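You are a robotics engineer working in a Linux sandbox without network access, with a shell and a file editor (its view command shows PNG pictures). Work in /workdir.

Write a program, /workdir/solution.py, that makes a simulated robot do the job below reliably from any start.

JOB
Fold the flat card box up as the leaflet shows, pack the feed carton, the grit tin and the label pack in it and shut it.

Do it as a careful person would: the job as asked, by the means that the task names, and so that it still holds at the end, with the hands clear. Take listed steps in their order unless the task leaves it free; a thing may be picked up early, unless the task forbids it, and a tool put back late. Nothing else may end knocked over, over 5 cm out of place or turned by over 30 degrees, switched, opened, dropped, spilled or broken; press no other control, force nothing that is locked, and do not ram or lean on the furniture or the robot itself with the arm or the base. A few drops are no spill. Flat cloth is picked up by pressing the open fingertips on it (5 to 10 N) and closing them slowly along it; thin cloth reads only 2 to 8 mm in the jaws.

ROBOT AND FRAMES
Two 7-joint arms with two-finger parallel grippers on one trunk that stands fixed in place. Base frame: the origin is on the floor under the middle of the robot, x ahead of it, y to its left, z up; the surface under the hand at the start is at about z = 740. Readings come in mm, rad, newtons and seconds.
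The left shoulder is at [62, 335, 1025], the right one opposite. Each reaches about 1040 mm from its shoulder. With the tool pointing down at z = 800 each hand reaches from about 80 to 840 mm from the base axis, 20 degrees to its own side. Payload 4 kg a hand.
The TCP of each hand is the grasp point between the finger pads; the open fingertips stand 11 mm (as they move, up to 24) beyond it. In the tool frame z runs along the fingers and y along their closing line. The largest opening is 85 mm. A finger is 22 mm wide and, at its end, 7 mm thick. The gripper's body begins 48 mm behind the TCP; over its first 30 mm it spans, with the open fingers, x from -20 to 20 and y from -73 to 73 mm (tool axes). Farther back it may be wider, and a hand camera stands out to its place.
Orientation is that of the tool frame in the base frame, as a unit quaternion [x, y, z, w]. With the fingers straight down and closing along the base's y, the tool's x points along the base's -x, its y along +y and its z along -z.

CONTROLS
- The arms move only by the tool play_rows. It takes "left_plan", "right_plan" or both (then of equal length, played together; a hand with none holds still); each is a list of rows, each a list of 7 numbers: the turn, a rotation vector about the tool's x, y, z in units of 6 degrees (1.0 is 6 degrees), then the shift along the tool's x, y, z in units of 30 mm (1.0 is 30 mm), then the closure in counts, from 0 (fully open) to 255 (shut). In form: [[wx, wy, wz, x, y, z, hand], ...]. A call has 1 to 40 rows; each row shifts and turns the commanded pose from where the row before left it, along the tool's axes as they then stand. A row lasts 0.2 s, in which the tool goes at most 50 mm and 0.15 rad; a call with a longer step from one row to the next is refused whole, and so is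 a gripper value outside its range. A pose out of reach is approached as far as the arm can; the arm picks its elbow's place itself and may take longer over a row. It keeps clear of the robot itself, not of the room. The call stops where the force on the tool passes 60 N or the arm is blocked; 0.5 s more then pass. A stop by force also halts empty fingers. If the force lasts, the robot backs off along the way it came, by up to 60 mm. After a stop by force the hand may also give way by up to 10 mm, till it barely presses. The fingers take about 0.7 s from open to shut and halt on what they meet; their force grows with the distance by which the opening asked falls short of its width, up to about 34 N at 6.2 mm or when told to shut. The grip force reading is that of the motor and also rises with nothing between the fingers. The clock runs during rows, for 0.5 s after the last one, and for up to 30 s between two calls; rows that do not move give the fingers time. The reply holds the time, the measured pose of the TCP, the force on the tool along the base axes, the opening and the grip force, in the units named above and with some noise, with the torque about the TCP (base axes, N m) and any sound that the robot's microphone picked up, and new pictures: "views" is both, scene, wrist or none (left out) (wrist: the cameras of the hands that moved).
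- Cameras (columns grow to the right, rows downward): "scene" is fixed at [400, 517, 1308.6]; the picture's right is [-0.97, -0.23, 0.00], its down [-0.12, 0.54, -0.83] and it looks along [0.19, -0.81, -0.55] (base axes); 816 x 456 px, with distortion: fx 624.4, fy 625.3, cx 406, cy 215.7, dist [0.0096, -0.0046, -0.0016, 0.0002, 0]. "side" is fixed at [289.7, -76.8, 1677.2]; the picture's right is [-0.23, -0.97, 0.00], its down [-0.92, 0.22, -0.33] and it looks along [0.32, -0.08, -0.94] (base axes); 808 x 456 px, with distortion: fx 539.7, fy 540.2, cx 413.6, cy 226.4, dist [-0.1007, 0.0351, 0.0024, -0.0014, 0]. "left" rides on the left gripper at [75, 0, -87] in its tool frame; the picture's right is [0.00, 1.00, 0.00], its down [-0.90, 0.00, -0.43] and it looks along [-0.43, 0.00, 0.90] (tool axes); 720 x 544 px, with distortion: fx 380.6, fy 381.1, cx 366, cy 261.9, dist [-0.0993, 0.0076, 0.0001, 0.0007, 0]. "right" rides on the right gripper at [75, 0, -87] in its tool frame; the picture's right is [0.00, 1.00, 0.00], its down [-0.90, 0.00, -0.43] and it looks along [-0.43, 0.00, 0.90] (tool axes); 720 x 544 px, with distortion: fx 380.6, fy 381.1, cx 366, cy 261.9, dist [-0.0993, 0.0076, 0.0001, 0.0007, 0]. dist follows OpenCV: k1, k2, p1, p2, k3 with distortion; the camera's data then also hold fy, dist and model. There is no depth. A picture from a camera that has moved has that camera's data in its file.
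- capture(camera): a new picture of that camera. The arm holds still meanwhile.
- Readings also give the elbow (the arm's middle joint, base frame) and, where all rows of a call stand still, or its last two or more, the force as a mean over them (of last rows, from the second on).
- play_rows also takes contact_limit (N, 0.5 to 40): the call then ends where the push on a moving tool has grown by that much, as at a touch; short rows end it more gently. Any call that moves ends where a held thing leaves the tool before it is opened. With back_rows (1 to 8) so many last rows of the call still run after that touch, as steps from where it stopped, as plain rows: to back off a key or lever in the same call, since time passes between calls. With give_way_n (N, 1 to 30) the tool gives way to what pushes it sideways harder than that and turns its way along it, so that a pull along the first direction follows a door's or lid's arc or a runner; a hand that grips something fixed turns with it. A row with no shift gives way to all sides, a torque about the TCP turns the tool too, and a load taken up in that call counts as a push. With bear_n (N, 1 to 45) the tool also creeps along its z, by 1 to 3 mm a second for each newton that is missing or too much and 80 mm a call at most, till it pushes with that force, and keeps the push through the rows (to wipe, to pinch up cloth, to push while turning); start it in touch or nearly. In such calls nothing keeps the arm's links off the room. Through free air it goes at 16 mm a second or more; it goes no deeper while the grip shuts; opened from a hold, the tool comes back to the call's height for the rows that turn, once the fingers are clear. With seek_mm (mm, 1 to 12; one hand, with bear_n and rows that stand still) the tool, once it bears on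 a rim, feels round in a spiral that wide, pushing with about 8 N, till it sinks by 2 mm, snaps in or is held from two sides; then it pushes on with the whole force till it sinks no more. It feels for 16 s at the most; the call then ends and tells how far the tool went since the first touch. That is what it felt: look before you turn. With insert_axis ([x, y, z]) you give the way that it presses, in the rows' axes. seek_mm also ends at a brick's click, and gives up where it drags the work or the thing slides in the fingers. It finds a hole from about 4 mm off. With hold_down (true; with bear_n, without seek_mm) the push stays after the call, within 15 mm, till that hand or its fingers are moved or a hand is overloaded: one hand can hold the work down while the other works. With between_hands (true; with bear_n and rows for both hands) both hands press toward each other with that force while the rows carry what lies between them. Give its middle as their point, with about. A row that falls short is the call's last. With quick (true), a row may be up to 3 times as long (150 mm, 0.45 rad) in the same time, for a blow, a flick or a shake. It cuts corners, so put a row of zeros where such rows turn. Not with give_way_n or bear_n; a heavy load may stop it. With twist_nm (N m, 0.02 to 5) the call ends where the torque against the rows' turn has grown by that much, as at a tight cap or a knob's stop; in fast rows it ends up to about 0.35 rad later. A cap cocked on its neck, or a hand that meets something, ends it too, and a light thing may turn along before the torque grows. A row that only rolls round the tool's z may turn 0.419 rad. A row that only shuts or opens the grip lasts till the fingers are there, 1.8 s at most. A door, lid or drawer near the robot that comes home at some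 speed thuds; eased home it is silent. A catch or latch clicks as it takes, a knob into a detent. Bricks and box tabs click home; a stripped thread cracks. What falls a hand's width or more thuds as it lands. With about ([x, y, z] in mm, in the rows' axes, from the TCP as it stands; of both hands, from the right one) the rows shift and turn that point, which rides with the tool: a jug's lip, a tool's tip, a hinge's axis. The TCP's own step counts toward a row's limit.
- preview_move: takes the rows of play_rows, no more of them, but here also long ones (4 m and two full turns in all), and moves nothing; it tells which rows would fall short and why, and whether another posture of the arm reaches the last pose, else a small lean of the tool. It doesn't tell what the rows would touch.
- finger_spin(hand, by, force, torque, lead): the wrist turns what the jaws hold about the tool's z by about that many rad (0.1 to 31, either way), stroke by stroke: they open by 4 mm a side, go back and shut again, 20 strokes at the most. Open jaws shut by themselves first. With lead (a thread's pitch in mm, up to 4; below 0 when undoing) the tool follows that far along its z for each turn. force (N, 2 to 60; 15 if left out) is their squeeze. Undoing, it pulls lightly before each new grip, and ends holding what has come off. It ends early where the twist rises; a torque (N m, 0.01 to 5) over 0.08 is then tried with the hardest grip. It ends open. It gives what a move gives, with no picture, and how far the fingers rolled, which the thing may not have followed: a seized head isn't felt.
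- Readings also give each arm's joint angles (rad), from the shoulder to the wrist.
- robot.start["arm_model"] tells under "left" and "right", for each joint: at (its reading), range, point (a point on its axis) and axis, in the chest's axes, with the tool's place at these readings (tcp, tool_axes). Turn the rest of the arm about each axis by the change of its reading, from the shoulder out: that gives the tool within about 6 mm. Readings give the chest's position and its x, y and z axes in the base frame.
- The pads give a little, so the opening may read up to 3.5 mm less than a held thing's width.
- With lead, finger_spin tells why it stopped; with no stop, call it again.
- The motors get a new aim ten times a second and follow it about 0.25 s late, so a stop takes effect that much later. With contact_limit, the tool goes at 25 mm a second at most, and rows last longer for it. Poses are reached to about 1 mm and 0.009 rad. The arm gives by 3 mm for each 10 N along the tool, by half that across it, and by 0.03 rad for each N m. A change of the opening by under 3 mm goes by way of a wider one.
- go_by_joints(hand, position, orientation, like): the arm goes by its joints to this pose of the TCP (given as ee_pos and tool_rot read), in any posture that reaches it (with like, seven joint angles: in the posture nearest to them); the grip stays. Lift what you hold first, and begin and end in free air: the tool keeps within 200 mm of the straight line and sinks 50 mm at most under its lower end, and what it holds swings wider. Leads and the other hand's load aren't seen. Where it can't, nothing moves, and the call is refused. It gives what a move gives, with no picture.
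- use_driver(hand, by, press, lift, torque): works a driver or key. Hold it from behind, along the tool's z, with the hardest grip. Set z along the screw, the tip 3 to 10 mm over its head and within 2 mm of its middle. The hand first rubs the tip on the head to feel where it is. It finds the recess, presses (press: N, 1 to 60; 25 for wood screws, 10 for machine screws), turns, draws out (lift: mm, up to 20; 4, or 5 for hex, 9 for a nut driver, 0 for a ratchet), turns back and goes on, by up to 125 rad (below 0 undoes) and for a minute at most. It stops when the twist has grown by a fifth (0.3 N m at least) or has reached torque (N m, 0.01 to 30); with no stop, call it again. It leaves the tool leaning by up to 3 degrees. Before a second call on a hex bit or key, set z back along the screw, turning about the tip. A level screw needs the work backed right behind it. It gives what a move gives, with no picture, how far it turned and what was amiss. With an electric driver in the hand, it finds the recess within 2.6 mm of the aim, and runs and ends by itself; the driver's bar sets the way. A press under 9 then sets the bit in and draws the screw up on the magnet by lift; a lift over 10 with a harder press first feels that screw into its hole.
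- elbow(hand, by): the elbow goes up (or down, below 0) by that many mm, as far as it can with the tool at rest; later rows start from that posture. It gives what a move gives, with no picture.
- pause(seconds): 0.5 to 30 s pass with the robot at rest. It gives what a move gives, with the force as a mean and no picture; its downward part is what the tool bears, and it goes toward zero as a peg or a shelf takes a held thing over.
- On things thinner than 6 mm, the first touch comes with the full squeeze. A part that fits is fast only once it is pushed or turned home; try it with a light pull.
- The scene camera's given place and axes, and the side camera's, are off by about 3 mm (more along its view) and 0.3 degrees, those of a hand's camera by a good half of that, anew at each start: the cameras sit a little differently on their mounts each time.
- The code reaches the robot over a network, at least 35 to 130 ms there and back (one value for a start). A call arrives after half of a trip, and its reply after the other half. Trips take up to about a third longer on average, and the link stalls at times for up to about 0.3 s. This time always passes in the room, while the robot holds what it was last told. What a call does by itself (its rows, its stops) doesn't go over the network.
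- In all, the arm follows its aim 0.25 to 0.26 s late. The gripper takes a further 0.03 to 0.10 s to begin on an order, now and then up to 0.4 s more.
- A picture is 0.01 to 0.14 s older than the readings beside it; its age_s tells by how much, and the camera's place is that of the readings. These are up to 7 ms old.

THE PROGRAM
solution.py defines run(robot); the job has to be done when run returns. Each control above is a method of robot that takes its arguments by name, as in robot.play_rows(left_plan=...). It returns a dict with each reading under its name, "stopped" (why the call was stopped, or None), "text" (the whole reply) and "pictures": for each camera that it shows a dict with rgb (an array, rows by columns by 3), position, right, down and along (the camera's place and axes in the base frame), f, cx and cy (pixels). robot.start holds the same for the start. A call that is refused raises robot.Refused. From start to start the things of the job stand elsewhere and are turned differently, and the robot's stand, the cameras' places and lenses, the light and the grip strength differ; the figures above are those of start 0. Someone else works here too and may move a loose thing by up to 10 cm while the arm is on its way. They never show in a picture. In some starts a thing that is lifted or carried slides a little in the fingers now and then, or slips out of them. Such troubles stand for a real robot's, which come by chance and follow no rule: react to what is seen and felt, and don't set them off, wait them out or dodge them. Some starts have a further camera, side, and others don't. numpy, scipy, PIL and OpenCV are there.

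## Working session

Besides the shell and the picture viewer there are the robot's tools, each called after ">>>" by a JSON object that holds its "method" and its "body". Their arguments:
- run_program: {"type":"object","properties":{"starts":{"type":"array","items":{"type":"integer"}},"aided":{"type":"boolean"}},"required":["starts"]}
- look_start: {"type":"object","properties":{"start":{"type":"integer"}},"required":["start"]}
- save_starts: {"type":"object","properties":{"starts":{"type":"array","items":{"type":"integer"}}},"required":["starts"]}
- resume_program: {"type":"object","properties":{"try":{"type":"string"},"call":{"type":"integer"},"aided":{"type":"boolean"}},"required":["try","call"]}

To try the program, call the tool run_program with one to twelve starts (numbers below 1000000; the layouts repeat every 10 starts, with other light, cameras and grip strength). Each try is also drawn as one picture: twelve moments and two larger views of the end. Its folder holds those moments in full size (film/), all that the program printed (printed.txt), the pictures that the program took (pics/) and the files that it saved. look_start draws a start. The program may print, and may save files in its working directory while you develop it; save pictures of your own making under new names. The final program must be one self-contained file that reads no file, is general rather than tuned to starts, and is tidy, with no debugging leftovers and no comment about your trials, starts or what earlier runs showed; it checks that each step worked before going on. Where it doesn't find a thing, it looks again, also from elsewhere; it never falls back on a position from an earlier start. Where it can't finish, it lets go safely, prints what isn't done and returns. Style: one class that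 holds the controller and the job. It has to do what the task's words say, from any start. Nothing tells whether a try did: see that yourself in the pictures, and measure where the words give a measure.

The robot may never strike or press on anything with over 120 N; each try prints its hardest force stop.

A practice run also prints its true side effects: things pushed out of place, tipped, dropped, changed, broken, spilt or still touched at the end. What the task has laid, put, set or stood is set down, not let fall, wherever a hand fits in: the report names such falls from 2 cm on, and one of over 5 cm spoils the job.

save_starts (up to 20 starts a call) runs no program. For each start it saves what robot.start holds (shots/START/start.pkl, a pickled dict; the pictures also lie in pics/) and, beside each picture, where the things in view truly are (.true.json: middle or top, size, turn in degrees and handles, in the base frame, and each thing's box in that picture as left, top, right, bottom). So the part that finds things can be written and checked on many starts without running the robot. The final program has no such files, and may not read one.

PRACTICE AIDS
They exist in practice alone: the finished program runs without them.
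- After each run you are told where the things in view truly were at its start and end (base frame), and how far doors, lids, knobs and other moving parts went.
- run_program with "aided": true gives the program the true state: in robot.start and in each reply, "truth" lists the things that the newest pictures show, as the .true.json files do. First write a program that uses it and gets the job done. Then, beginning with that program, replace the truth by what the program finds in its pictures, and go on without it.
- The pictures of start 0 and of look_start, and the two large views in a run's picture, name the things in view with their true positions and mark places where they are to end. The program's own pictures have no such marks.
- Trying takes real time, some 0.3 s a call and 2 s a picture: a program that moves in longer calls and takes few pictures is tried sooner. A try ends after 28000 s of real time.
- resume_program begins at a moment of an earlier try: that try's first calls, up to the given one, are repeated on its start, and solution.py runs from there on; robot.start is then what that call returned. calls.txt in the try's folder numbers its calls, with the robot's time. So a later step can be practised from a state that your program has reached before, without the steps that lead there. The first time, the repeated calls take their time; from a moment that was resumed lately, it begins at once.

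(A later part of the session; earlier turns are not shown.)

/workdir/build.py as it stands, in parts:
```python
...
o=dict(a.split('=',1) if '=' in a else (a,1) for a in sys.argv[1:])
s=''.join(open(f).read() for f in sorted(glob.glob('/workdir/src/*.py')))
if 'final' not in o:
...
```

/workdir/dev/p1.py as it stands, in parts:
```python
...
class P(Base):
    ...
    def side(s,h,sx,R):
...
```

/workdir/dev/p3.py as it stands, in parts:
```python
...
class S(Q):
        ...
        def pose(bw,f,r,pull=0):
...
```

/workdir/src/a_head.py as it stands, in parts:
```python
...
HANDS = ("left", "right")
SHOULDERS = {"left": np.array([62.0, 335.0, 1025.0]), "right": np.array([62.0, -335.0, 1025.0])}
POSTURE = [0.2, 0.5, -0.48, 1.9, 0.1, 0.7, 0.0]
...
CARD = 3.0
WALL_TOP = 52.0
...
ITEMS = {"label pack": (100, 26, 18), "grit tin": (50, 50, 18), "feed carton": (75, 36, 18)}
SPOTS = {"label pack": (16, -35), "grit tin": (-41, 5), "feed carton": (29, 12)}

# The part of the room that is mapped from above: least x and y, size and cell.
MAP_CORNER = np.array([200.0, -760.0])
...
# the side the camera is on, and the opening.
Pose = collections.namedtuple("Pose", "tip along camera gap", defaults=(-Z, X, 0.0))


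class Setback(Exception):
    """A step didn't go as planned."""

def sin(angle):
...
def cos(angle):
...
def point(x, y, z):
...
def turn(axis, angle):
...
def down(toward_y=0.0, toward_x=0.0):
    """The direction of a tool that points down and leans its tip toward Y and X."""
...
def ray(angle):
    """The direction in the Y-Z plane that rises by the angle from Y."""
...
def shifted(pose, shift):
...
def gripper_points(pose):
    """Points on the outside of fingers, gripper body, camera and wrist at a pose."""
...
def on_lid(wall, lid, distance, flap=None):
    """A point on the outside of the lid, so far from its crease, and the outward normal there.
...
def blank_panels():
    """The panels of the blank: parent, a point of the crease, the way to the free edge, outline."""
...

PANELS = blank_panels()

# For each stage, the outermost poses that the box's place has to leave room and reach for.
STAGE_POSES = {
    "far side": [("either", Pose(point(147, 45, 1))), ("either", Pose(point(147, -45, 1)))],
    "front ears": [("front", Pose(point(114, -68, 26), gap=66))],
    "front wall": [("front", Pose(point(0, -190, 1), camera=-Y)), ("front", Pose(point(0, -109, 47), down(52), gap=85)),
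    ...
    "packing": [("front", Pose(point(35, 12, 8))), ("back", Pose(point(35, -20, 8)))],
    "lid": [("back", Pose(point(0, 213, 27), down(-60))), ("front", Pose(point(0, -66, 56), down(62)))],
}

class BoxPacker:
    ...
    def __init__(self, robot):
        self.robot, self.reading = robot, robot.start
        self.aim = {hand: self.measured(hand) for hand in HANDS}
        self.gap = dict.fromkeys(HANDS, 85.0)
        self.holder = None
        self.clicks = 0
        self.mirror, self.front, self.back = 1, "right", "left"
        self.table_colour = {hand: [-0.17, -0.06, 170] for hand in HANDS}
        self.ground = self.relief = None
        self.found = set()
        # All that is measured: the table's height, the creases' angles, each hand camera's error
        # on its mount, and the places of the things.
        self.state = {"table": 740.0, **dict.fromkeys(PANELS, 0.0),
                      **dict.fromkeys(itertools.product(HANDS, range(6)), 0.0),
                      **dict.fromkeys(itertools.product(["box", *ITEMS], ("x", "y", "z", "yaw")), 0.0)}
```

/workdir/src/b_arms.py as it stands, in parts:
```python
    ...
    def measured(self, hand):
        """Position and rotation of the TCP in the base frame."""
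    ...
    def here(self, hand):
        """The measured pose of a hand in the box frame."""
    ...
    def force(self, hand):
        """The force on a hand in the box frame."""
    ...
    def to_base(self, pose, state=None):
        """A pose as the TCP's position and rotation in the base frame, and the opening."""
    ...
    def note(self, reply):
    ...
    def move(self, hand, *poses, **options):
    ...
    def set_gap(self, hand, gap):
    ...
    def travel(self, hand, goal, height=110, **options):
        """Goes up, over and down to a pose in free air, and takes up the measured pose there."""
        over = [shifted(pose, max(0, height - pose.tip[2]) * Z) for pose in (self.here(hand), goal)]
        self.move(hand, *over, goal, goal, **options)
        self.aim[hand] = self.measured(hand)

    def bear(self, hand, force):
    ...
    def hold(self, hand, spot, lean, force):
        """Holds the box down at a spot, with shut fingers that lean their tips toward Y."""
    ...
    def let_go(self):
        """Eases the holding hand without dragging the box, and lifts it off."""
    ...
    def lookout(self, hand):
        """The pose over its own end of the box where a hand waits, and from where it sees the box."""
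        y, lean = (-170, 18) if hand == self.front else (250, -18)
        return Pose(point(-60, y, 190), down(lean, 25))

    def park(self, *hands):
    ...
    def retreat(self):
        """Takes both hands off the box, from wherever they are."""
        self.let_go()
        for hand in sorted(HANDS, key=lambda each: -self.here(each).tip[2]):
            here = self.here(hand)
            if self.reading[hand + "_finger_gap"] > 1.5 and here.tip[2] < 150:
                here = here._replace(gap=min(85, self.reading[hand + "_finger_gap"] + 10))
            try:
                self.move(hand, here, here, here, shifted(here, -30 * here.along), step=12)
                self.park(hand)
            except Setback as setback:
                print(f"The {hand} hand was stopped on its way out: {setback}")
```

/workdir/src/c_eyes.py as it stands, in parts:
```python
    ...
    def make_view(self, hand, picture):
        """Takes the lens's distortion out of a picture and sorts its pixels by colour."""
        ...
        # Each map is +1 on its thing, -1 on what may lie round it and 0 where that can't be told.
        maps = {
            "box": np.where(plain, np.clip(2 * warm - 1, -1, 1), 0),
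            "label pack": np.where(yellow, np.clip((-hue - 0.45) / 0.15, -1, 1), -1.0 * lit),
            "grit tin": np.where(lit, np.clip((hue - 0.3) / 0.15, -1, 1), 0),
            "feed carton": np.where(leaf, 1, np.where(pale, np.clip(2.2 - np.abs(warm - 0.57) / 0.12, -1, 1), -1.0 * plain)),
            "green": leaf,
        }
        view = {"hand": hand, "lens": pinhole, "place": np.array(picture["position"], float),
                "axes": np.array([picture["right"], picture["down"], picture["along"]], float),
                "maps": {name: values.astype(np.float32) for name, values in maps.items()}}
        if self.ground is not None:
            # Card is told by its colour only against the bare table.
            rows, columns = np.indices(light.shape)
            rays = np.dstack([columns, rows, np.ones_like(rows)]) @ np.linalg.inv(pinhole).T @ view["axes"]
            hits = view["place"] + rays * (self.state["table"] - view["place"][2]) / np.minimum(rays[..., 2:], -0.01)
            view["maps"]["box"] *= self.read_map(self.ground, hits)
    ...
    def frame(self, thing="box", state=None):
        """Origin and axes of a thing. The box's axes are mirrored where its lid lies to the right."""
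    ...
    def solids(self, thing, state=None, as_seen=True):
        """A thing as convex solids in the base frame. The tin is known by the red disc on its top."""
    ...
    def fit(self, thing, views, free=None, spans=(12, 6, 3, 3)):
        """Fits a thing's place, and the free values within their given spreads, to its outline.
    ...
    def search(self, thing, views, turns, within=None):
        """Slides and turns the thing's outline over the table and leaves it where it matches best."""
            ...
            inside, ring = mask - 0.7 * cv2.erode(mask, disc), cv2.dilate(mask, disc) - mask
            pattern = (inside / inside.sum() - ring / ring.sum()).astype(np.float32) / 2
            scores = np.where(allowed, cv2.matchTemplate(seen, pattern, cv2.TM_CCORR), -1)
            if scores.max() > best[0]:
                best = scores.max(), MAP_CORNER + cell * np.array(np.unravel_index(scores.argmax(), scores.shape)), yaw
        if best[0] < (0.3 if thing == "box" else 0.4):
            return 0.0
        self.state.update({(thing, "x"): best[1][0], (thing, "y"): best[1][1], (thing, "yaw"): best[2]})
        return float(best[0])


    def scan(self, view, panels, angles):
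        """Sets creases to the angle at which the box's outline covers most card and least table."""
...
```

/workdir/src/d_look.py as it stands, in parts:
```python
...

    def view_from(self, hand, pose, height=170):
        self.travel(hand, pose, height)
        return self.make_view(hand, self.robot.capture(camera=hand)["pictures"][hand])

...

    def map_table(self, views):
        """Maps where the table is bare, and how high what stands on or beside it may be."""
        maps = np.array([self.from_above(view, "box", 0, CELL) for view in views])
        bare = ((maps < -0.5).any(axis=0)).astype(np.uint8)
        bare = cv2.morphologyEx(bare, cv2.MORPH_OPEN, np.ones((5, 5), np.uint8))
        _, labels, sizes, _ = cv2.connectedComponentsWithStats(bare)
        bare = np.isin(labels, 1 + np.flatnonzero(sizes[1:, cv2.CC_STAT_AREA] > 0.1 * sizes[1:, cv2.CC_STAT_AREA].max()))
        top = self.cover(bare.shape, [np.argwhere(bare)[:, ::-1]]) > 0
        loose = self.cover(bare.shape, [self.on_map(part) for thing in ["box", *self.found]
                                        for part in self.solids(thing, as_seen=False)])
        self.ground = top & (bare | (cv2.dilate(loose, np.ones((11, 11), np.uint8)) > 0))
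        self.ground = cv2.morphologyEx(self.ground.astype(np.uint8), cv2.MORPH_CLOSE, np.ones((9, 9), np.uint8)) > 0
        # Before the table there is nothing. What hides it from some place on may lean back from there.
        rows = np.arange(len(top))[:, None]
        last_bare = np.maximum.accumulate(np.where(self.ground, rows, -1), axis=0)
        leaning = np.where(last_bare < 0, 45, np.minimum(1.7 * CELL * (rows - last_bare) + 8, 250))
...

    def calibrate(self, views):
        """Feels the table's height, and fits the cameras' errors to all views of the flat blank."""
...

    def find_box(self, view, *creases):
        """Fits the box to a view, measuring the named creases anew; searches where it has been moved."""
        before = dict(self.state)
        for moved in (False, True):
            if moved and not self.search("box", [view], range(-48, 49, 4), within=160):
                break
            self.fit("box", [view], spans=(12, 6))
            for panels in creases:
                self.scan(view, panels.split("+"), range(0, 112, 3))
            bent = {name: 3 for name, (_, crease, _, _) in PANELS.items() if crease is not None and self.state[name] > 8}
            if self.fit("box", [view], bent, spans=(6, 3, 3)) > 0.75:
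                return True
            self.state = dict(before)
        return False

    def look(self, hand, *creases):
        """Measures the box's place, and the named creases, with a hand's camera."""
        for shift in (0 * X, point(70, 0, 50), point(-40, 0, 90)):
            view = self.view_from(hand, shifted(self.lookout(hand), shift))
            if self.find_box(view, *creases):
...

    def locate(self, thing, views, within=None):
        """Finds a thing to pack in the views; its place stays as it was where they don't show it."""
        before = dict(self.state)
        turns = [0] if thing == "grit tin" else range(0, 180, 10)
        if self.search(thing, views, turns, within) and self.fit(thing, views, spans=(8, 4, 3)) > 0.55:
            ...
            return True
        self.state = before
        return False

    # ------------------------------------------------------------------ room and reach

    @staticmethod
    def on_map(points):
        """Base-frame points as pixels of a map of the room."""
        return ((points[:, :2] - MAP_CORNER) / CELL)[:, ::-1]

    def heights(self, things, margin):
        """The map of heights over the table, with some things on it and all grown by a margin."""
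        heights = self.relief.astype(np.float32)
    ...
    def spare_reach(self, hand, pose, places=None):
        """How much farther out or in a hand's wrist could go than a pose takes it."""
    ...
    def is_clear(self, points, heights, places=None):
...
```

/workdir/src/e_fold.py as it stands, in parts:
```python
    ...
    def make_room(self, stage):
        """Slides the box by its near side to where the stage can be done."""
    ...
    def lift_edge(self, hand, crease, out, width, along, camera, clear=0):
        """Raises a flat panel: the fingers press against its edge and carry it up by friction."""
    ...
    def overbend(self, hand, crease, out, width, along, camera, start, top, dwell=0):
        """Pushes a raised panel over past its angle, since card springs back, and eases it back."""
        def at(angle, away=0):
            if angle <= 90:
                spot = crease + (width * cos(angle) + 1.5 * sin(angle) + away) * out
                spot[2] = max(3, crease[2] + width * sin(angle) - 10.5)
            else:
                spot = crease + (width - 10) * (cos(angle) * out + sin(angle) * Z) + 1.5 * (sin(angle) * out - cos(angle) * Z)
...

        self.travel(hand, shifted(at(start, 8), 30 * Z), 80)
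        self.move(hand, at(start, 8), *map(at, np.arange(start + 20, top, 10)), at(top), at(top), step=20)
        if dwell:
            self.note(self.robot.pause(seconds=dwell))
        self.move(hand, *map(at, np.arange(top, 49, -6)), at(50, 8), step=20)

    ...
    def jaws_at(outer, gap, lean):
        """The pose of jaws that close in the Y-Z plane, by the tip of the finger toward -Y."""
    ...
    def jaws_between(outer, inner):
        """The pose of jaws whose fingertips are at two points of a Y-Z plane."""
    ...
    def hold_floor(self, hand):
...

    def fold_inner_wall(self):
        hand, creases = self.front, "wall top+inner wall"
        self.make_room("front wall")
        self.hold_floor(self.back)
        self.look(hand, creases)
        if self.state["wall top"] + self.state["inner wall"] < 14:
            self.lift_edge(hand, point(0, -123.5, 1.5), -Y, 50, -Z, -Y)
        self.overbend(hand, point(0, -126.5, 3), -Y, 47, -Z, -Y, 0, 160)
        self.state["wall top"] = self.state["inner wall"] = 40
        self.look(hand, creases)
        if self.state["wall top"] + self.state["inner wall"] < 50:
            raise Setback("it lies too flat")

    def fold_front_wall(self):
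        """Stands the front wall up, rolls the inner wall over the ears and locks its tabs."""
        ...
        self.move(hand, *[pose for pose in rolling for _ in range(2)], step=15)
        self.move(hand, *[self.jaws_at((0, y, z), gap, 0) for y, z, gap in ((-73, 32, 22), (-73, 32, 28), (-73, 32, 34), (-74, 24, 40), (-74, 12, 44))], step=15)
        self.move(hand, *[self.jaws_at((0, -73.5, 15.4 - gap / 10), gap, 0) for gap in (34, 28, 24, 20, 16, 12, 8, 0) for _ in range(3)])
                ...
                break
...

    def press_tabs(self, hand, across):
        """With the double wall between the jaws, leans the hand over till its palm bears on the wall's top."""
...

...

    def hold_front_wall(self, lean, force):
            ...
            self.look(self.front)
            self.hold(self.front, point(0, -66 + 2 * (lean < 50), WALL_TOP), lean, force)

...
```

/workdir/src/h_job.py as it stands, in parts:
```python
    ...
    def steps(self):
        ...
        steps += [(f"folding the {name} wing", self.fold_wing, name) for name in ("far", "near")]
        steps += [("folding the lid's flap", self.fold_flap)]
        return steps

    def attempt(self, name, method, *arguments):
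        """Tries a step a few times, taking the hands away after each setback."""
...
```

```bash
cd /workdir; for r in 046 047 048; do echo == $r; tail -32 runs/${r}_start1/printed.txt | cut -c1-220; done 2>/dev/null | tail -60; ls runs/048_start1/pics | tail -8
```

```text
64 70 r:[  0.7 -49.6  69. ] F[-0.6  0.1 -0.1] [-1, -28, 1] 8.0  
65 62 r:[  0.5 -49.6  61.5] F[-0.2  0.3 -0.9] [-1, -28, 1] 8.0  
66 56 r:[  0.5 -49.3  54.7] F[-0.4  0.5  0. ] [-1, -28, 1] 8.0  
67 53 r:[ -0.  -50.2  53. ] F[-0.1 -0.6 -0.6] [-1, -28, 1] 8.0  
68 50 r:[ -0.  -50.3  49.6] F[-0.5 -0.5 -0.5] [-1, -28, 1] 8.0  
69 off l:[ 1.2 79.4 33.2] F[-0.1  1.3  0.3] r:[  0.5 -50.9 148.3] F[ 0.8 -0.2 -0.2] [-1, -29, 1] 8.0  lff=59.2
70 off l:[  0.2 132.2 149.4] F[ 0.7 -0.2 -0.2] r:[  1.1 -51.  147.8] F[1.  0.5 0.2] [-1, -29, 1] 8.0  bw=49.8
71 later l:[  0.2 131.9 149.1] F[-1.2 -0.9 -0.4] [-1, -29, 1] 8.0  
== 047
29 hold r:[ 0.  15.   4.7] F[-4.1 -0.4 14. ] [0, 0, 1] 8.0  fw=89.5 iw=94.5 lbe=93.3 lff=59.3 ls=89.1 rbe=93.6 rlw=96.1 rs=91.2 wt=84.7
38 raised l:[ -0.6 185.9 218. ] F[-0.8 -1.1 -0.1] [2, 1, 1] 8.0  bw=34.9 lff=56.9 llw=95.2
45 brace r:[  0.5 -65.6  55.7] F[-0.6 -0.2 10.3] [0, 0, 1] 8.0  
47 behind l:[ -0.2 214.1  27.1] F[ 0.7 -0.2 -0.6] [0, 0, 1] 8.0  
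48 (45, 0, 66) l:[  0.4 177.   93.1] F[-0.9  0.1 -0.1] r:[  0.6 -65.8  55.6] F[ 0.5 -0.6 10.7] [0, 0, 2] 8.0  bw=44.0 l=0.9
49 (75, 10, 60) l:[  1.5  98.3 133.7] F[-0.7  0.6 -0.8] r:[  0.6 -66.1  55.7] F[-0.8 -1.8  9.3] [0, 0, 3] 8.0 1 bw=75.6 l=6.0
50 (89, 56, 55) l:[  1.3  -4.5 107.6] F[0.7 0.9 0.7] r:[  0.8 -65.9  55.8] F[-0.7 -1.   9.5] [0, 0, 3] 8.0 1 bw=90.6 l=54.1
53 up l:[ 1.1 -3.2 97.9] F[-0.3 -0.3  0.7] r:[  0.2 -84.2 151.8] F[-0.9 -0.1 -0.3] [0, 0, 1] 7.0  l=59.0
54 taken l:[ 1.1 -3.3 97.4] F[-1.4 -0.7  1.1] r:[ -1.2 -52.4 102.7] F[0.1 0.2 1.4] [1, 0, 1] 7.0  l=62.2
55 free l:[ 0.9 94.2 40. ] F[0.  0.3 0.8] r:[ -1.3 -52.3 102.9] F[-0.6  0.2  0.4] [0, -1, 1] 7.0  
56 stop l:[ 0.7 77.9 33.5] F[1.1 0.2 0.4] r:[ -1.3 -52.4 102.9] F[-0.2 -0.6  1.3] [0, -1, 1] 7.0  
57 (63, 84) 35.3 l:[ 0.8 78.3 33.9] F[0.5 0.2 0.1] r:[ -0.1 -46.5  96.7] F[ 0.9 -0.9  1.3] [2, 3, 1] 7.0  lff=77.5
58 (65, 106) 30.2 l:[ 0.7 78.6 34.1] F[-0.3  2.7 -0.2] r:[ -1.4 -43.7  91.1] F[-0.1 -1.3 -0.1] [1, 2, 1] 6.0  bw=89.3 l=67.0 lff=95.1
59 (71, 106, 19, 23) 28.5 l:[ 0.8 78.3 34.1] F[1.  2.  0.1] r:[ -0.3 -46.6  80.7] F[-0.5 -1.3  1.7] [1, 2, 1] 7.0  l=71.2 lff=96.3
   ! stopped in row 4 (right hand): the held thing left the tool; the commanded pose is now the measured one
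60 (77, 102, 21, 18) 29.3 l:[ 0.4 78.9 34.5] F[ 0.8  1.3 -0.4] r:[  0.7 -50.4  76.5] F[-1.4 -1.7  8.3] [2, 3, 1] 7.0  bw=90.6 iw=95.3 l=72.9 lff=82.4 wt=83.8
62 out l:[ 0.7 78.8 34.6] F[ 1.1 -0.6 -0.1] r:[ -1.5 -56.9  59.5] F[-0.5  0.8  1.4] [1, 1, 1] 7.0  l=78.5 lff=61.3 rfe=89.6
63 81 r:[ -1.4 -57.2  52.7] F[-0.1  0.3  1.4] [2, 1, 1] 7.0  l=82.6 lff=54.2
64 85 r:[ -1.2 -57.7  52.3] F[-1.  -0.7  8.9] [2, 1, 1] 7.0  iw=96.0 l=83.8 lff=49.1 wt=83.1
65 88 r:[ -1.1 -58.3  51.1] F[-4.1 -1.7 15.2] [2, 1, 1] 7.0  fw=90.3 l=84.6 lff=44.3
66 90 r:[ -0.8 -58.4  50.6] F[-5.4 -2.5 20. ] [2, 1, 1] 7.0  l=85.6 lff=40.2
67 92 r:[ -0.9 -58.3  50.7] F[-4.5 -3.  24.3] [2, 1, 1] 7.0  bw=89.6 l=86.4 lff=36.7
   ! stopped in row 3 (right hand): the held thing left the tool; the commanded pose is now the measured one
68 off l:[ 2.2 84.5 33.4] F[-0.8  8.8  2.1] r:[ -0.8 -59.8  88.1] F[-0.2 -7.4  5.6] [0, 4, 4] 6.0 2 bw=85.6 fw=89.5 l=76.2 lbe=89.2 lff=37.8 llw=94.4 rbe=89.4
69 off l:[  0.7 131.  149.1] F[-0.   0.6  0.2] r:[ -1.5 -54.8  84.6] F[-0.   1.5  0.3] [-2, 8, 1] 6.0  l=75.5 lff=46.6
70 later l:[  0.7 131.2 149.1] F[0.1 0.1 0.1] [-2, 8, 1] 6.0  
== 048
30 hold r:[ 1.6 14.1  4.8] F[-3.9  1.  15. ] [0, 0, 1] 8.0  fw=89.5 iw=94.5 lbe=93.3 lff=58.4 ls=89.1 rbe=93.6 rlw=96.1 rs=91.2 wt=84.7
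39 raised l:[  0.2 185.5 217.3] F[-0.  -0.1 -1.2] [2, 0, 1] 8.0  bw=33.9 lff=56.0 llw=95.2
46 brace r:[ -0.3 -66.1  55.6] F[-0.6 -0.2 10.6] [0, 0, 1] 8.0  
48 behind l:[ -1.1 213.4  26.7] F[-1.  -0.2 -0.2] [0, 0, 1] 8.0  
49 (45, 0, 66) l:[  1.4 176.3  92.4] F[-0.3  0.5 -1.4] r:[ -0.2 -66.4  55.7] F[-0.8 -0.6  9.4] [0, 0, 2] 8.0  bw=44.0 l=1.1
50 (75, 10, 60) l:[  2.   98.4 132.8] F[1.  0.4 0.2] r:[ -0.4 -67.3  55.8] F[-1.2 -0.6  9.7] [0, 0, 3] 8.0 1 bw=75.1 l=6.2
51 (89, 56, 55) l:[  0.6  -4.6 106.5] F[0.3 1.2 1.1] r:[ -0.3 -67.2  55.8] F[-0.6 -0.4  9.4] [0, 0, 3] 8.0 1 bw=90.6 l=54.6
54 up l:[ 0.3 -2.  97.2] F[-0.5  0.2  1. ] r:[  0.6 -81.  149.6] F[-0.5  0.6  0.6] [0, 0, 1] 8.0  l=59.1
55 taken l:[ 0.2 -2.2 96.6] F[0.4 0.  0.4] r:[  0.9 -51.4 102.1] F[ 1.1 -0.5  0.5] [0, 0, 1] 8.0  l=62.3
56 free l:[ 0.5 93.1 39.2] F[-0.   0.5 -0.5] r:[  0.8 -51.5 102.3] F[0.4 0.4 0.6] [-1, -2, 1] 8.0  
57 stop l:[-0.2 76.3 32.9] F[-0.1 -0.1  0. ] r:[  0.8 -51.5 102.3] F[ 0.8 -0.1  1.2] [-1, -2, 1] 8.0  
58 (63, 84) 35.3 l:[ 0.4 76.8 33.2] F[-0.   1.2  0. ] r:[  1.4 -43.3  95.5] F[ 0.3 -1.2  1.7] [0, 1, 1] 8.0  bw=89.6 l=63.0 lff=86.9
59 (63, 120) 25.4 l:[ 1.  78.3 33.3] F[ 0.1  3.2 -0.1] r:[  2.1 -37.9  94.5] F[ 0.4 -2.5  0.5] [1, 0, 1] 8.0  bw=86.6 l=67.0 lff=114.2
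60 (72, 120, 19, 24) 25.4 l:[ 0.7 76.8 33.2] F[1.2 2.  1.1] r:[  2.3 -41.6  76.5] F[-1.4 -1.7  1.6] [1, -1, 1] 8.0  bw=87.8 l=74.0 lff=118.9
61 (78, 106, 21, 18) 25.4 l:[ 0.8 77.  33.2] F[1.  2.3 0.5] r:[  1.9 -45.9  66.8] F[-0.7 -1.8  0.4] [1, -1, 1] 8.0  bw=87.1 l=80.9 lff=105.9
63 out l:[ 0.6 76.6 33.1] F[ 0.5 -0.6  0.7] r:[  2.  -55.2  61.3] F[-0.1 -0.5 -0.4] [0, -5, 1] 8.0  lbe=90.1 lff=92.8 rbe=91.4 rfe=89.6
64 81 r:[  2.3 -55.4  56.9] F[0.3 1.6 1.1] [0, -5, 1] 8.0  l=83.7 lbe=89.3 rbe=89.8
65 85 r:[  2.3 -56.4  50.5] F[-0.1 -0.2 -0.7] [1, -7, 1] 8.0  l=87.8 lff=90.6
66 88 r:[  1.2 -56.1  45.9] F[0.5 1.3 0.6] [1, -2, 1] 8.0  l=91.6 lff=87.9
67 90 r:[  1.8 -56.5  42.3] F[ 0.1 -0.1  0.8] [1, -2, 1] 8.0  l=93.0 lff=86.7
68 92 r:[  1.5 -56.1  40. ] F[ 0.4 -0.4  1.7] [1, -2, 1] 8.0  l=94.7 lff=85.0
70 off l:[ 0.6 76.4 33.1] F[0.8 0.2 0.3] r:[  1.4 -55.5 154.7] F[ 0.5 -0.4 -0.3] [1, -2, 1] 8.0  
71 off l:[ -0.3 131.3 148.7] F[-0.1  0.   1. ] r:[  1.5 -55.5 153.9] F[-0.3  0.2  0.3] [1, -2, 1] 8.0  
72 later l:[ -0.6 131.8 148.5] F[0.5 0.3 0.4] [1, -2, 1] 8.0  
320_right.json
320_right.png
332_side.json
332_side.png
333_scene.json
333_scene.png
334_right.json
334_right.png
```

```bash
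cd /workdir; cp -r src /tmp/src_bak1; python3 - <<'E'
import re
def sub(f,a,b,n=1):
    s=open('src/'+f).read(); assert s.count(a)>=1,(f,a); assert n==0 or s.count(a)==n,(f,a,s.count(a)); open('src/'+f,'w').write(s.replace(a,b))
# head
sub('a_head.py','''SPOTS = {"label pack": (16, -35), "grit tin": (-41, 5), "feed carton": (29, 12)}
''','''SPOTS = {"label pack": (17, -35), "grit tin": (-42, 8), "feed carton": (29, 12)}
FINGER_ROOM = -15  # nearer to the front wall than this Y, the jaws can't open round a thing
''')
sub('a_head.py','''    "lid": [("back", Pose(point(0, 213, 27), down(-60))), ("front", Pose(point(0, -66, 56), down(62)))],
''','''    "lid": [("back", Pose(point(0, 213, 27), down(-60))), ("back", Pose(point(0, 95, 198), down(24))),
            ("front", Pose(point(0, -66, 56), down(62)))],
''')
sub('a_head.py','''        self.found = set()
''','''        self.found, self.locked = set(), set()
''')
# arms
sub('b_arms.py','''        """Goes up, over and down to a pose in free air, and takes up the measured pose there."""
        over = [shifted(pose, max(0, height - pose.tip[2]) * Z) for pose in (self.here(hand), goal)]
        self.move(hand, *over, goal, goal, **options)
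        self.aim[hand] = self.measured(hand)
''','''        """Goes up, over and down to a pose in free air, and corrects the aim by the measured pose there."""
        over = [shifted(pose, max(0, height - pose.tip[2]) * Z) for pose in (self.here(hand), goal)]
        self.move(hand, *over, goal, goal, **options)
        (aim, rotation), (position, facing) = self.aim[hand], self.measured(hand)
        share = 1 if np.linalg.norm(position - aim) > 4 else 0.25
        spin = Rotation.from_matrix(rotation.T @ facing).as_rotvec()
        self.aim[hand] = aim + share * (position - aim), rotation @ cv2.Rodrigues(share * spin)[0]
''')
sub('b_arms.py','return Pose(point(-60, y, 190), down(lean, 25))','return Pose(point(-68, y, 195), down(lean, 19))')
sub('b_arms.py','''        self.let_go()
        for hand in sorted(HANDS, key=lambda each: -self.here(each).tip[2]):
''','''        if self.ground is None:
            return
        self.let_go()
        for hand in sorted(HANDS, key=lambda each: -self.here(each).tip[2]):
''')
open('src/b_arms.py','a').write('\n')
# eyes
sub('c_eyes.py','''        view = {"hand": hand, "lens": pinhole,''','''        # The blur of a picture's colours eats into yellow.
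        maps["label pack"] = cv2.dilate(maps["label pack"], cv2.getStructuringElement(cv2.MORPH_ELLIPSE, (5, 5)))
        view = {"hand": hand, "lens": pinhole,''')
sub('c_eyes.py','''        return float(best[0])


''','''        return float(best[0])

''')
# look
s=open('src/d_look.py').read()
a=s.index('    def view_from'); b=s.index('    def map_table')
s=s[:a]+'''    def view(self, hand):
        return self.make_view(hand, self.robot.capture(camera=hand)["pictures"][hand])

    def view_from(self, hand, pose, height=170):
        if np.linalg.norm(self.here(hand).tip - pose.tip) > 8:
            self.travel(hand, pose, height)
        return self.view(hand)

    def overlook(self, hand, ahead, aside):
        """The pose, so far ahead of the robot and to the hand's own side, that shows the whole depth of the table."""
        origin, axes = self.frame()
        tip = point(ahead, np.sign(SHOULDERS[hand][1]) * aside, self.state["table"] + 271)
        return Pose((tip - origin) @ axes, down(0, 36) @ axes, X @ axes)

    def survey(self):
        """Turns both cameras forward, finds the blank and the things, and maps the table."""
        views = [self.make_view(hand, self.robot.start["pictures"][hand]) for hand in HANDS]
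        for spot in OVERLOOKS:
            for hand in sorted(HANDS, key=lambda each: -abs(self.measured(each)[0][1])):
                position, rotation, _ = self.to_base(self.overlook(hand, *spot))
                self.note(self.robot.go_by_joints(hand=hand, position=position.tolist(), like=POSTURE,
                                                  orientation=Rotation.from_matrix(rotation).as_quat().tolist()))
                self.aim[hand] = position, rotation
                self.set_gap(hand, 0)
            views += [self.view(hand) for hand in HANDS]
            if self.search("box", views[-2:], range(0, 360, 4)) and self.fit("box", views[-2:]) > 0.7:
                break
        else:
            raise Setback("the flat box isn't in sight")
        if cos(self.state["box", "yaw"]) < 0:
            self.mirror, self.front, self.back = -1, "left", "right"
        for thing in ITEMS:
            if not self.locate(thing, views[-2:]):
                self.find(thing)
        self.map_table(views)
        self.calibrate(views)

'''+s[b:]
a=s.index('    def find_box'); b=s.index('    def look(')
s=s[:a]+'''    def find_box(self, view, *creases):
        """Fits the box to a view and measures the named creases anew.

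        Where that fails it searches for a box that has been moved, and then measures all creases.
        """
        before = dict(self.state)
        loose = [name for name, (_, crease, _, _) in PANELS.items() if crease is not None and name not in self.locked]
        for moved, measure in ((False, creases), (True, creases), (False, 2 * loose)):
            if not moved or self.search("box", [view], range(-48, 49, 4), within=160):
                self.fit("box", [view], spans=(12, 6))
                for panels in measure:
                    self.scan(view, panels.split("+"), range(0, 112, 3))
                bent = {name: 3 for name in loose if self.state[name] > 8 and "ear" not in name}
                if self.fit("box", [view], bent, spans=(6, 3, 3)) > 0.75:
                    return True
            self.state = dict(before)
        return False

'''+s[b:]
s=s.replace('turns = [0] if thing == "grit tin" else range(0, 180, 10)','turns = [0] if thing == "grit tin" else range(-90, 90, 10)')
s=s.replace('''        self.state = before
        return False

    # ------------------------------------------------------------------ room''','''        self.state = before
        return False

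    def find(self, thing):
        """Looks all over the table for a thing."""
        for spot, hand in itertools.product(OVERLOOKS, HANDS):
            self.park(*set(HANDS) - {hand})
            if self.locate(thing, [self.view_from(hand, self.overlook(hand, *spot))]):
                return
        raise Setback(f"the {thing} isn't in sight")

    # ------------------------------------------------------------------ room''')
open('src/d_look.py','w').write(s)
sub('a_head.py','''# The part of the room that''','''# Places from which a hand's camera looks over the table: ahead of the robot and to the hand's side.
OVERLOOKS = ((484, 200), (540, 330), (400, 130))

# The part of the room that''')
# fold
sub('e_fold.py','''                spot = crease + (width * cos(angle) + 1.5 * sin(angle) + away) * out
                spot[2] = max(3, crease[2] + width * sin(angle) - 10.5)
''','''                spot = crease + ((width - 3) * cos(angle) + 1.5 * sin(angle) + away) * out
                spot[2] = max(3, crease[2] + width * sin(angle) - 12)
''')
sub('e_fold.py','''        self.travel(hand, shifted(at(start, 8), 30 * Z), 80)
        self.move(hand, at(start, 8), *map''','''        self.travel(hand, shifted(at(start, 10), 30 * Z), 80)
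        self.move(hand, at(start, 10), *map''')
sub('e_fold.py','at(50, 8), step=20)','at(50, 10), step=20)')
s=open('src/e_fold.py').read()
a=s.index('    def fold_inner_wall'); b=s.index('    def fold_front_wall')
s=s[:a]+'''    def fold_inner_wall(self):
        hand, crease = self.front, point(0, -127, 1.5)
        self.make_room("front wall")
        self.hold_floor(self.back)
        self.look(hand, "inner wall")
        if self.state["inner wall"] < 14:
            self.lift_edge(hand, crease, -Y, 46.5, -Z, -Y)
        self.overbend(hand, crease + 1.5 * Z, -Y, 46.5, -Z, -Y, 0, 160)
        self.state.update({"wall top": 6, "inner wall": 74})
        self.look(hand, "inner wall")
        if self.state["wall top"] + self.state["inner wall"] < 50:
            raise Setback("it lies too flat")

'''+s[b:]
a=s.index('        self.move(hand, *[self.jaws_at((0, y, z), gap, 0) for y, z, gap in ((-73, 32, 22)'); b=s.index('    def press_tabs')
s=s[:a]+'''        self.move(hand, *[self.jaws_at((0, -74, 28), gap, 0) for gap in (14, 14, 8, 8, 8)])
        for across in (0, 35, -35):
            self.press_tabs(hand, across)
            if self.clicks >= 2:
                break
            self.pinch_low(hand)
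        self.move(hand, *[self.here(hand)._replace(gap=35)] * 3, shifted(self.here(hand), 70 * Z)._replace(gap=35))
        self.state.update(DOUBLE_WALL)
        self.look(hand, "front wall")
        if self.state["front wall"] < 80 or self.clicks < 2:
            raise Setback("its tabs haven't clicked home")
        self.state.update(DOUBLE_WALL)
        self.locked = set(DOUBLE_WALL)

    def pinch_low(self, hand):
        """Pinches the foot of the inner wall against the front wall."""
        self.move(hand, *[self.jaws_at((0, y, z), gap, 0) for y, z, gap in ((-76, 32, 22), (-74, 32, 30), (-74, 24, 34), (-74, 12, 34))], step=15)
        self.move(hand, *[self.jaws_at((0, -73.5, 15.4 - gap / 10), gap, 0) for gap in (28, 24, 20, 16, 12, 8, 0) for _ in range(3)])
        self.move(hand, *[self.jaws_at((0, -74, z), 14, 0) for z in (15.4, 15.4, 15.4, 22)])

'''+s[b:]
s=s.replace('self.hold(self.front, point(0, -66 + 2 * (lean < 50), WALL_TOP), lean, force)','self.hold(self.front, point(0, -64.5, WALL_TOP), lean, force)')
open('src/e_fold.py','w').write(s)
sub('a_head.py','''PANELS = blank_panels()
''','''PANELS = blank_panels()

# The creases that the tabs of the inner wall hold fast, and their angles then.
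DOUBLE_WALL = {"front wall": 90, "wall top": 85, "inner wall": 95, "near side": 90, "far side": 90,
               "near front ear": 90, "far front ear": 90}
''')
sub('h_job.py','''        steps += [("folding the lid's flap", self.fold_flap)]
        return steps
''','''        steps += [("folding the lid's flap", self.fold_flap)]
        steps += [(f"packing the {thing}", self.pack, thing) for thing in ITEMS]
        return steps + [("raising the lid", self.raise_lid), ("shutting the lid", self.shut_lid)]
''')
E
cat > src/f_pack.py <<'E'

    # ------------------------------------------------------------------ packing

    @staticmethod
    def gripping(foot, heading, pitch, roll, gap):
        """The pose of jaws round a thing that lies along a heading, as low as their lean allows."""
        along = down(roll, pitch) @ np.array([heading, np.cross(Z, heading), Z])
        return Pose(foot + (2.5 + 11 * abs(sin(pitch)) + (gap / 2 + 7) * abs(sin(roll))) * Z, along, heading, gap)

    def taking(self, thing, grasp, slack):
        """The pose round a thing where it lies, with the jaws so much wider than it."""
        (origin, axes), (foot, turned) = self.frame(), self.frame(thing)
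        heading = turn(Z, grasp.spin) @ turned[:, 0]
        return self.gripping((foot - origin) @ axes, heading @ axes, grasp.pitch, grasp.roll, ITEMS[thing][1] + slack)

    def putting(self, thing, grasp, slack):
        """The pose round a thing where it is let go in the box. By the tin, the jaws turn clear of the label pack."""
        x, y = SPOTS[thing]
        heading = turn(Z, -10 if thing == "grit tin" else 0) @ X
        return self.gripping(point(x, max(y, FINGER_ROOM), CARD), heading, grasp.pitch, grasp.roll / 2, ITEMS[thing][1] + slack)

    def choose_grasp(self, thing):
        """The most upright grasp that has room at the thing and reaches both the thing and the box."""
        is_round = thing == "grit tin"
        grasps = itertools.product(HANDS, range(0, 360, 15 if is_round else 180),
                                   range(-20, 21 if is_round else 31, 5), [0] if is_round else range(-12, 13, 4))
        options = []
        for grasp in itertools.starmap(Grasp, grasps):
            take, put = self.taking(thing, grasp, 16), self.putting(thing, grasp, 0)
            spare = min(self.spare_reach(grasp.hand, shifted(pose, lift * Z)) for pose in (take, put) for lift in (0, CARRY))
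            if take.camera[0] > -0.5 and spare > -8:
                options.append((abs(grasp.pitch) + 4 * abs(grasp.roll) - 15 * take.camera[0] - min(spare, 20), grasp))
        for margin in (8, 2):
            heights = self.heights(["box", *self.found - {thing}], margin)
            for _, grasp in sorted(options):
                take = self.taking(thing, grasp, 16)
                if self.is_clear(gripper_points(take) + 2 * Z, heights):
                    return grasp
        raise Setback("no grasp has room and reach")

    def hover(self, thing):
        """Brings a hand over a thing, following it where it has been moved, and gives the grasp."""
        for _ in range(4):
            grasp = self.choose_grasp(thing)
            take = self.taking(thing, grasp, 16)
            self.park(*set(HANDS) - {grasp.hand})
            view = self.view_from(grasp.hand, shifted(take, -80 * take.along), 130)
            if not self.locate(thing, [view], 140):
                self.find(thing)
                continue
            seen = self.taking(thing, grasp, 16)
            if np.linalg.norm(seen.tip - take.tip) < 12 and seen.camera @ take.camera > cos(12):
                return grasp
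        raise Setback("it doesn't stay where it was seen")

    def pick_up(self, thing, grasp):
        hand, width = grasp.hand, ITEMS[thing][1]
        take = self.taking(thing, grasp, 16)
        self.move(hand, shifted(take, -28 * take.along))
        if self.move(hand, take, contact_limit=5):
            if self.here(hand).tip[2] > take.tip[2] + 6:
                raise Setback("the fingers came down on something")
            self.state[thing, "z"] += self.here(hand).tip[2] - take.tip[2] + 2
        self.move(hand, *[self.taking(thing, grasp, 4)] * 2)
        self.set_gap(hand, width - 7)
        if not width - 5 < self.reading[hand + "_finger_gap"] < width + 6:
            raise Setback("the jaws haven't got it")

    def set_down(self, thing, grasp):
        """Carries the held thing over its spot, allows for how it sits in the jaws, and lowers it till it touches."""
        hand, (origin, axes) = grasp.hand, self.frame()
        take, put = self.taking(thing, grasp, -7), self.putting(thing, grasp, -7)
        grip = put.tip[2] - CARD
        self.move(hand, shifted(take, CARRY * Z), shifted(take, CARRY * Z + (put.tip - take.tip) * [0.3, 0.3, 0]), step=25, carrying=True)
        target = put
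        for _ in range(3):
            self.move(hand, shifted(target, CARRY * Z), step=25, carrying=True)
            held, heading = origin + axes @ (self.here(hand).tip - grip * Z), axes @ put.camera
            self.place_model(thing, held, heading)
            target = put
            if self.fit(thing, [self.view(hand)], spans=(24, 12, 6, 3)) > 0.5:
                target = shifted(put, (held - self.frame(thing)[0]) @ axes * [1, 1, 0])
            self.move(hand, shifted(target, CARRY * Z), shifted(target, 26 * Z), step=20, carrying=True)
            self.move(hand, shifted(target, -8 * Z), contact_limit=3, carrying=True)
            if self.here(hand).tip[2] < target.tip[2] + 11:
                break
        self.place_model(thing, origin + axes @ (put.tip - grip * Z), axes @ put.camera)
        rest = shifted(self.here(hand), 0.5 * Z)._replace(gap=ITEMS[thing][1] + 10)
        self.move(hand, rest, rest, rest, shifted(rest, -28 * rest.along), step=15)

    def place_model(self, thing, foot, heading):
        values = *(foot - self.state["table"] * Z), np.degrees(np.arctan2(heading[1], heading[0]))
        self.state.update(zip(((thing, key) for key in ("x", "y", "z", "yaw")), values))

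    def push_to_spot(self, thing, grasp):
        """Pushes a thing toward the front wall with the back of the shut fingers."""
        behind = shifted(self.putting(thing, grasp._replace(roll=0), 0)._replace(gap=0), (ITEMS[thing][1] / 2 + 7) * Y + 1.5 * Z)
        start = shifted(behind, 8 * Y)
        self.move(grasp.hand, *[shifted(start, -28 * start.along)] * 3)
        self.move(grasp.hand, start, shifted(behind, (SPOTS[thing][1] - FINGER_ROOM) * Y), contact_limit=6)
        self.move(grasp.hand, shifted(self.here(grasp.hand), 5 * Y), shifted(behind, -50 * behind.along), step=20)

    def lies_inside(self, thing):
        """Looks whether a thing lies in the box, near its spot and clear of the flap's way."""
        self.park(*HANDS)
        view, before = self.look(self.back), dict(self.state)
        origin, axes = self.frame()
        self.place_model(thing, origin + CARD * Z, axes[:, 0])
        if not self.locate(thing, [view], 85):
            self.state = before
            return False
        corners = (self.solids(thing, as_seen=False)[0] - origin) @ axes
        return (np.abs(corners[:, 0]).max() < 76 and corners[:, 1].min() > -56
                and np.linalg.norm(corners.mean(axis=0)[:2] - SPOTS[thing]) < 12)

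    def pack(self, thing):
        self.let_go()
        self.make_room("packing")
        if self.lies_inside(thing):
            return
        grasp = self.hover(thing)
        self.pick_up(thing, grasp)
        try:
            self.set_down(thing, grasp)
        except Setback:
            if self.reading[grasp.hand + "_finger_gap"] > ITEMS[thing][1] - 5:
                self.move(grasp.hand, shifted(self.here(grasp.hand), -self.here(grasp.hand).tip[2] * Z), contact_limit=3)
            self.state[thing, "z"] = 0
            raise
        if SPOTS[thing][1] < FINGER_ROOM:
            self.push_to_spot(thing, grasp)
        if not self.lies_inside(thing):
            raise Setback("it doesn't lie at its spot")
E
cat > src/g_shut.py <<'E'

    # ------------------------------------------------------------------ shutting

    def raise_lid(self):
        """Swings lid and back wall up by the flap, so that they stay high enough to reach under."""
        hand = self.back
        self.make_room("lid")
        self.hold_front_wall(62, 20)
        self.look(hand, "back wall", "flap")
        start, flap = self.state["back wall"], self.state["flap"]

        def at(wall, bend, distance=19, gap=0):
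            spot, normal = on_lid(wall, 0, distance, bend)
            return Pose(spot - CARD / 2 * normal, -ray(wall + bend), X, gap)

        self.travel(hand, at(start, flap, 90, 30), 150)
        self.move(hand, at(start, flap, 19, 30), step=25)
        self.set_gap(hand, 0)
        self.move(hand, *[shifted(at(wall, flap - wall / 3), ray(wall)) for wall in np.linspace(start + 5, 80, 10)], step=20)
        self.note(self.robot.pause(seconds=10))
        self.move(hand, *[at(wall, flap - wall / 3 + 0.3 * (80 - wall)) for wall in (70, 60, 45)], step=20)
        self.set_gap(hand, 30)
        self.move(hand, at(45, flap - 5, 90, 30), step=20)
        self.state["back wall"] = 34
        self.look(hand, "back wall")
        if self.state["back wall"] < 24:
            raise Setback("it lies too flat")

    @staticmethod
    def leaning_on(spot, normal, lean):
        """The pose of shut fingers that touch a surface with that edge of their tips which is nearest to it."""
        return Pose(spot + 7 * np.tanh(4 * ray(lean) @ normal) * ray(lean), down(lean))

    def swing_lid_over(self):
        """Pushes back wall and lid over from behind, and frees the front hand."""
        self.hold_front_wall(62, 20)
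        self.travel(self.back, Pose(point(0, 280, 45), down(-60)), 200)
        self.state.update({"back wall": 50, "lid": 38})
        way = ((14, 0, 60), (25, 0, 64), (35, 0, 66), (45, 0, 66), (55, 0, 65), (65, 3, 62), (75, 10, 60),
               (82, 20, 55), (86, 32, 55), (88, 45, 55), (89, 56, 55))
        self.move(self.back, *[self.leaning_on(*on_lid(wall, lid, 92), -lean) for wall, lid, lean in way], step=15)
        self.holder = None
        self.move(self.front, self.here(self.front), Pose(point(0, -72, 64), down(62)), Pose(point(0, -100, 66), down(62)), step=12)
        self.move(self.back, self.leaning_on(*on_lid(90, 63, 92), -55), step=15)

    def tuck_flap(self):
        """Takes lid and flap between the jaws, bends the flap in, and leads it down behind the front wall."""
        def on_top(lid, from_edge=18):
            return on_lid(90, lid, 133 - from_edge)[0] + 3 * Y

        def astride(lid, flap, from_edge=18, down_flap=26):
            return self.jaws_between(on_lid(90, lid, down_flap, flap)[0] + 3 * Y, on_top(lid, from_edge))

        def work(*poses):
            self.move(self.front, *[pose for pose in poses for _ in range(2)], step=8)

        first = shifted(astride(63, 45), -3 * Y)
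        self.move(self.front, Pose(point(0, -115, 90), down(50)), Pose(point(0, -90, 150), down(15), X, first.gap))
        self.move(self.front, *[shifted(first, point(0, -5, 25))] * 2, first, step=15)
        self.move(self.back, *[Pose(point(0, y, z), down(-50)) for y, z in ((10, 125), (95, 100), (92, 40))])
        self.move(self.back, self.leaning_on(point(0, 71, 40), Y, -50), step=6)
        work(*[shifted(astride(63, flap), -3 * Y) for flap in (60, 72)], *[astride(63, flap) for flap in range(84, 121, 12)])
        work(astride(66, 122), astride(69, 122), astride(72, 120, 19, 24), astride(75, 114, 20, 21), astride(78, 106, 21, 18))
        work(*[self.jaws_between(point(0, y, z), on_top(78, 22)) for y, z in ((-70, 60), (-80, 56))])
        for lid in (81, 85, 87.5):
            work(self.jaws_between(point(0, -80, 56 - 1.2 * (lid - 77)), on_top(lid, 24)))
            if self.force(self.front)[2] > 7:
                raise Setback("the flap has come down on the front wall")
        clear = shifted(self.here(self.front), 3 * Z)._replace(gap=65)
        self.move(self.front, clear, clear, clear, shifted(clear, 40 * Z), step=15)
        self.move(self.back, Pose(point(0, 100, 50), down(-45)), Pose(point(0, 130, 150), down(-45)))

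    def shut_lid(self):
        self.swing_lid_over()
        self.tuck_flap()
        self.park(*HANDS)
        self.state.update({"back wall": 90, "lid": 90, "flap": 90})
        self.look(self.front, "back wall+lid", "lid")
        if self.state["back wall"] + self.state["lid"] < 168:
            self.state["flap"] = 58
            raise Setback("it has sprung open")
E
python3 - <<'E'
def sub(f,a,b,n=1):
    s=open('/workdir/src/'+f).read(); assert s.count(a)==n,(f,a,s.count(a)); open('/workdir/src/'+f,'w').write(s.replace(a,b))
sub('a_head.py','''defaults=(-Z, X, 0.0))
''','''defaults=(-Z, X, 0.0))

# How a thing is taken: the hand, its turn from the thing's length, and its leans along and across that.
Grasp = collections.namedtuple("Grasp", "hand spin pitch roll")
''')
sub('a_head.py','''FINGER_ROOM = -15''','''CARRY = 60  # how high a thing is carried
FINGER_ROOM = -15''')
E
python3 build.py
```

```text
1316 lines
```

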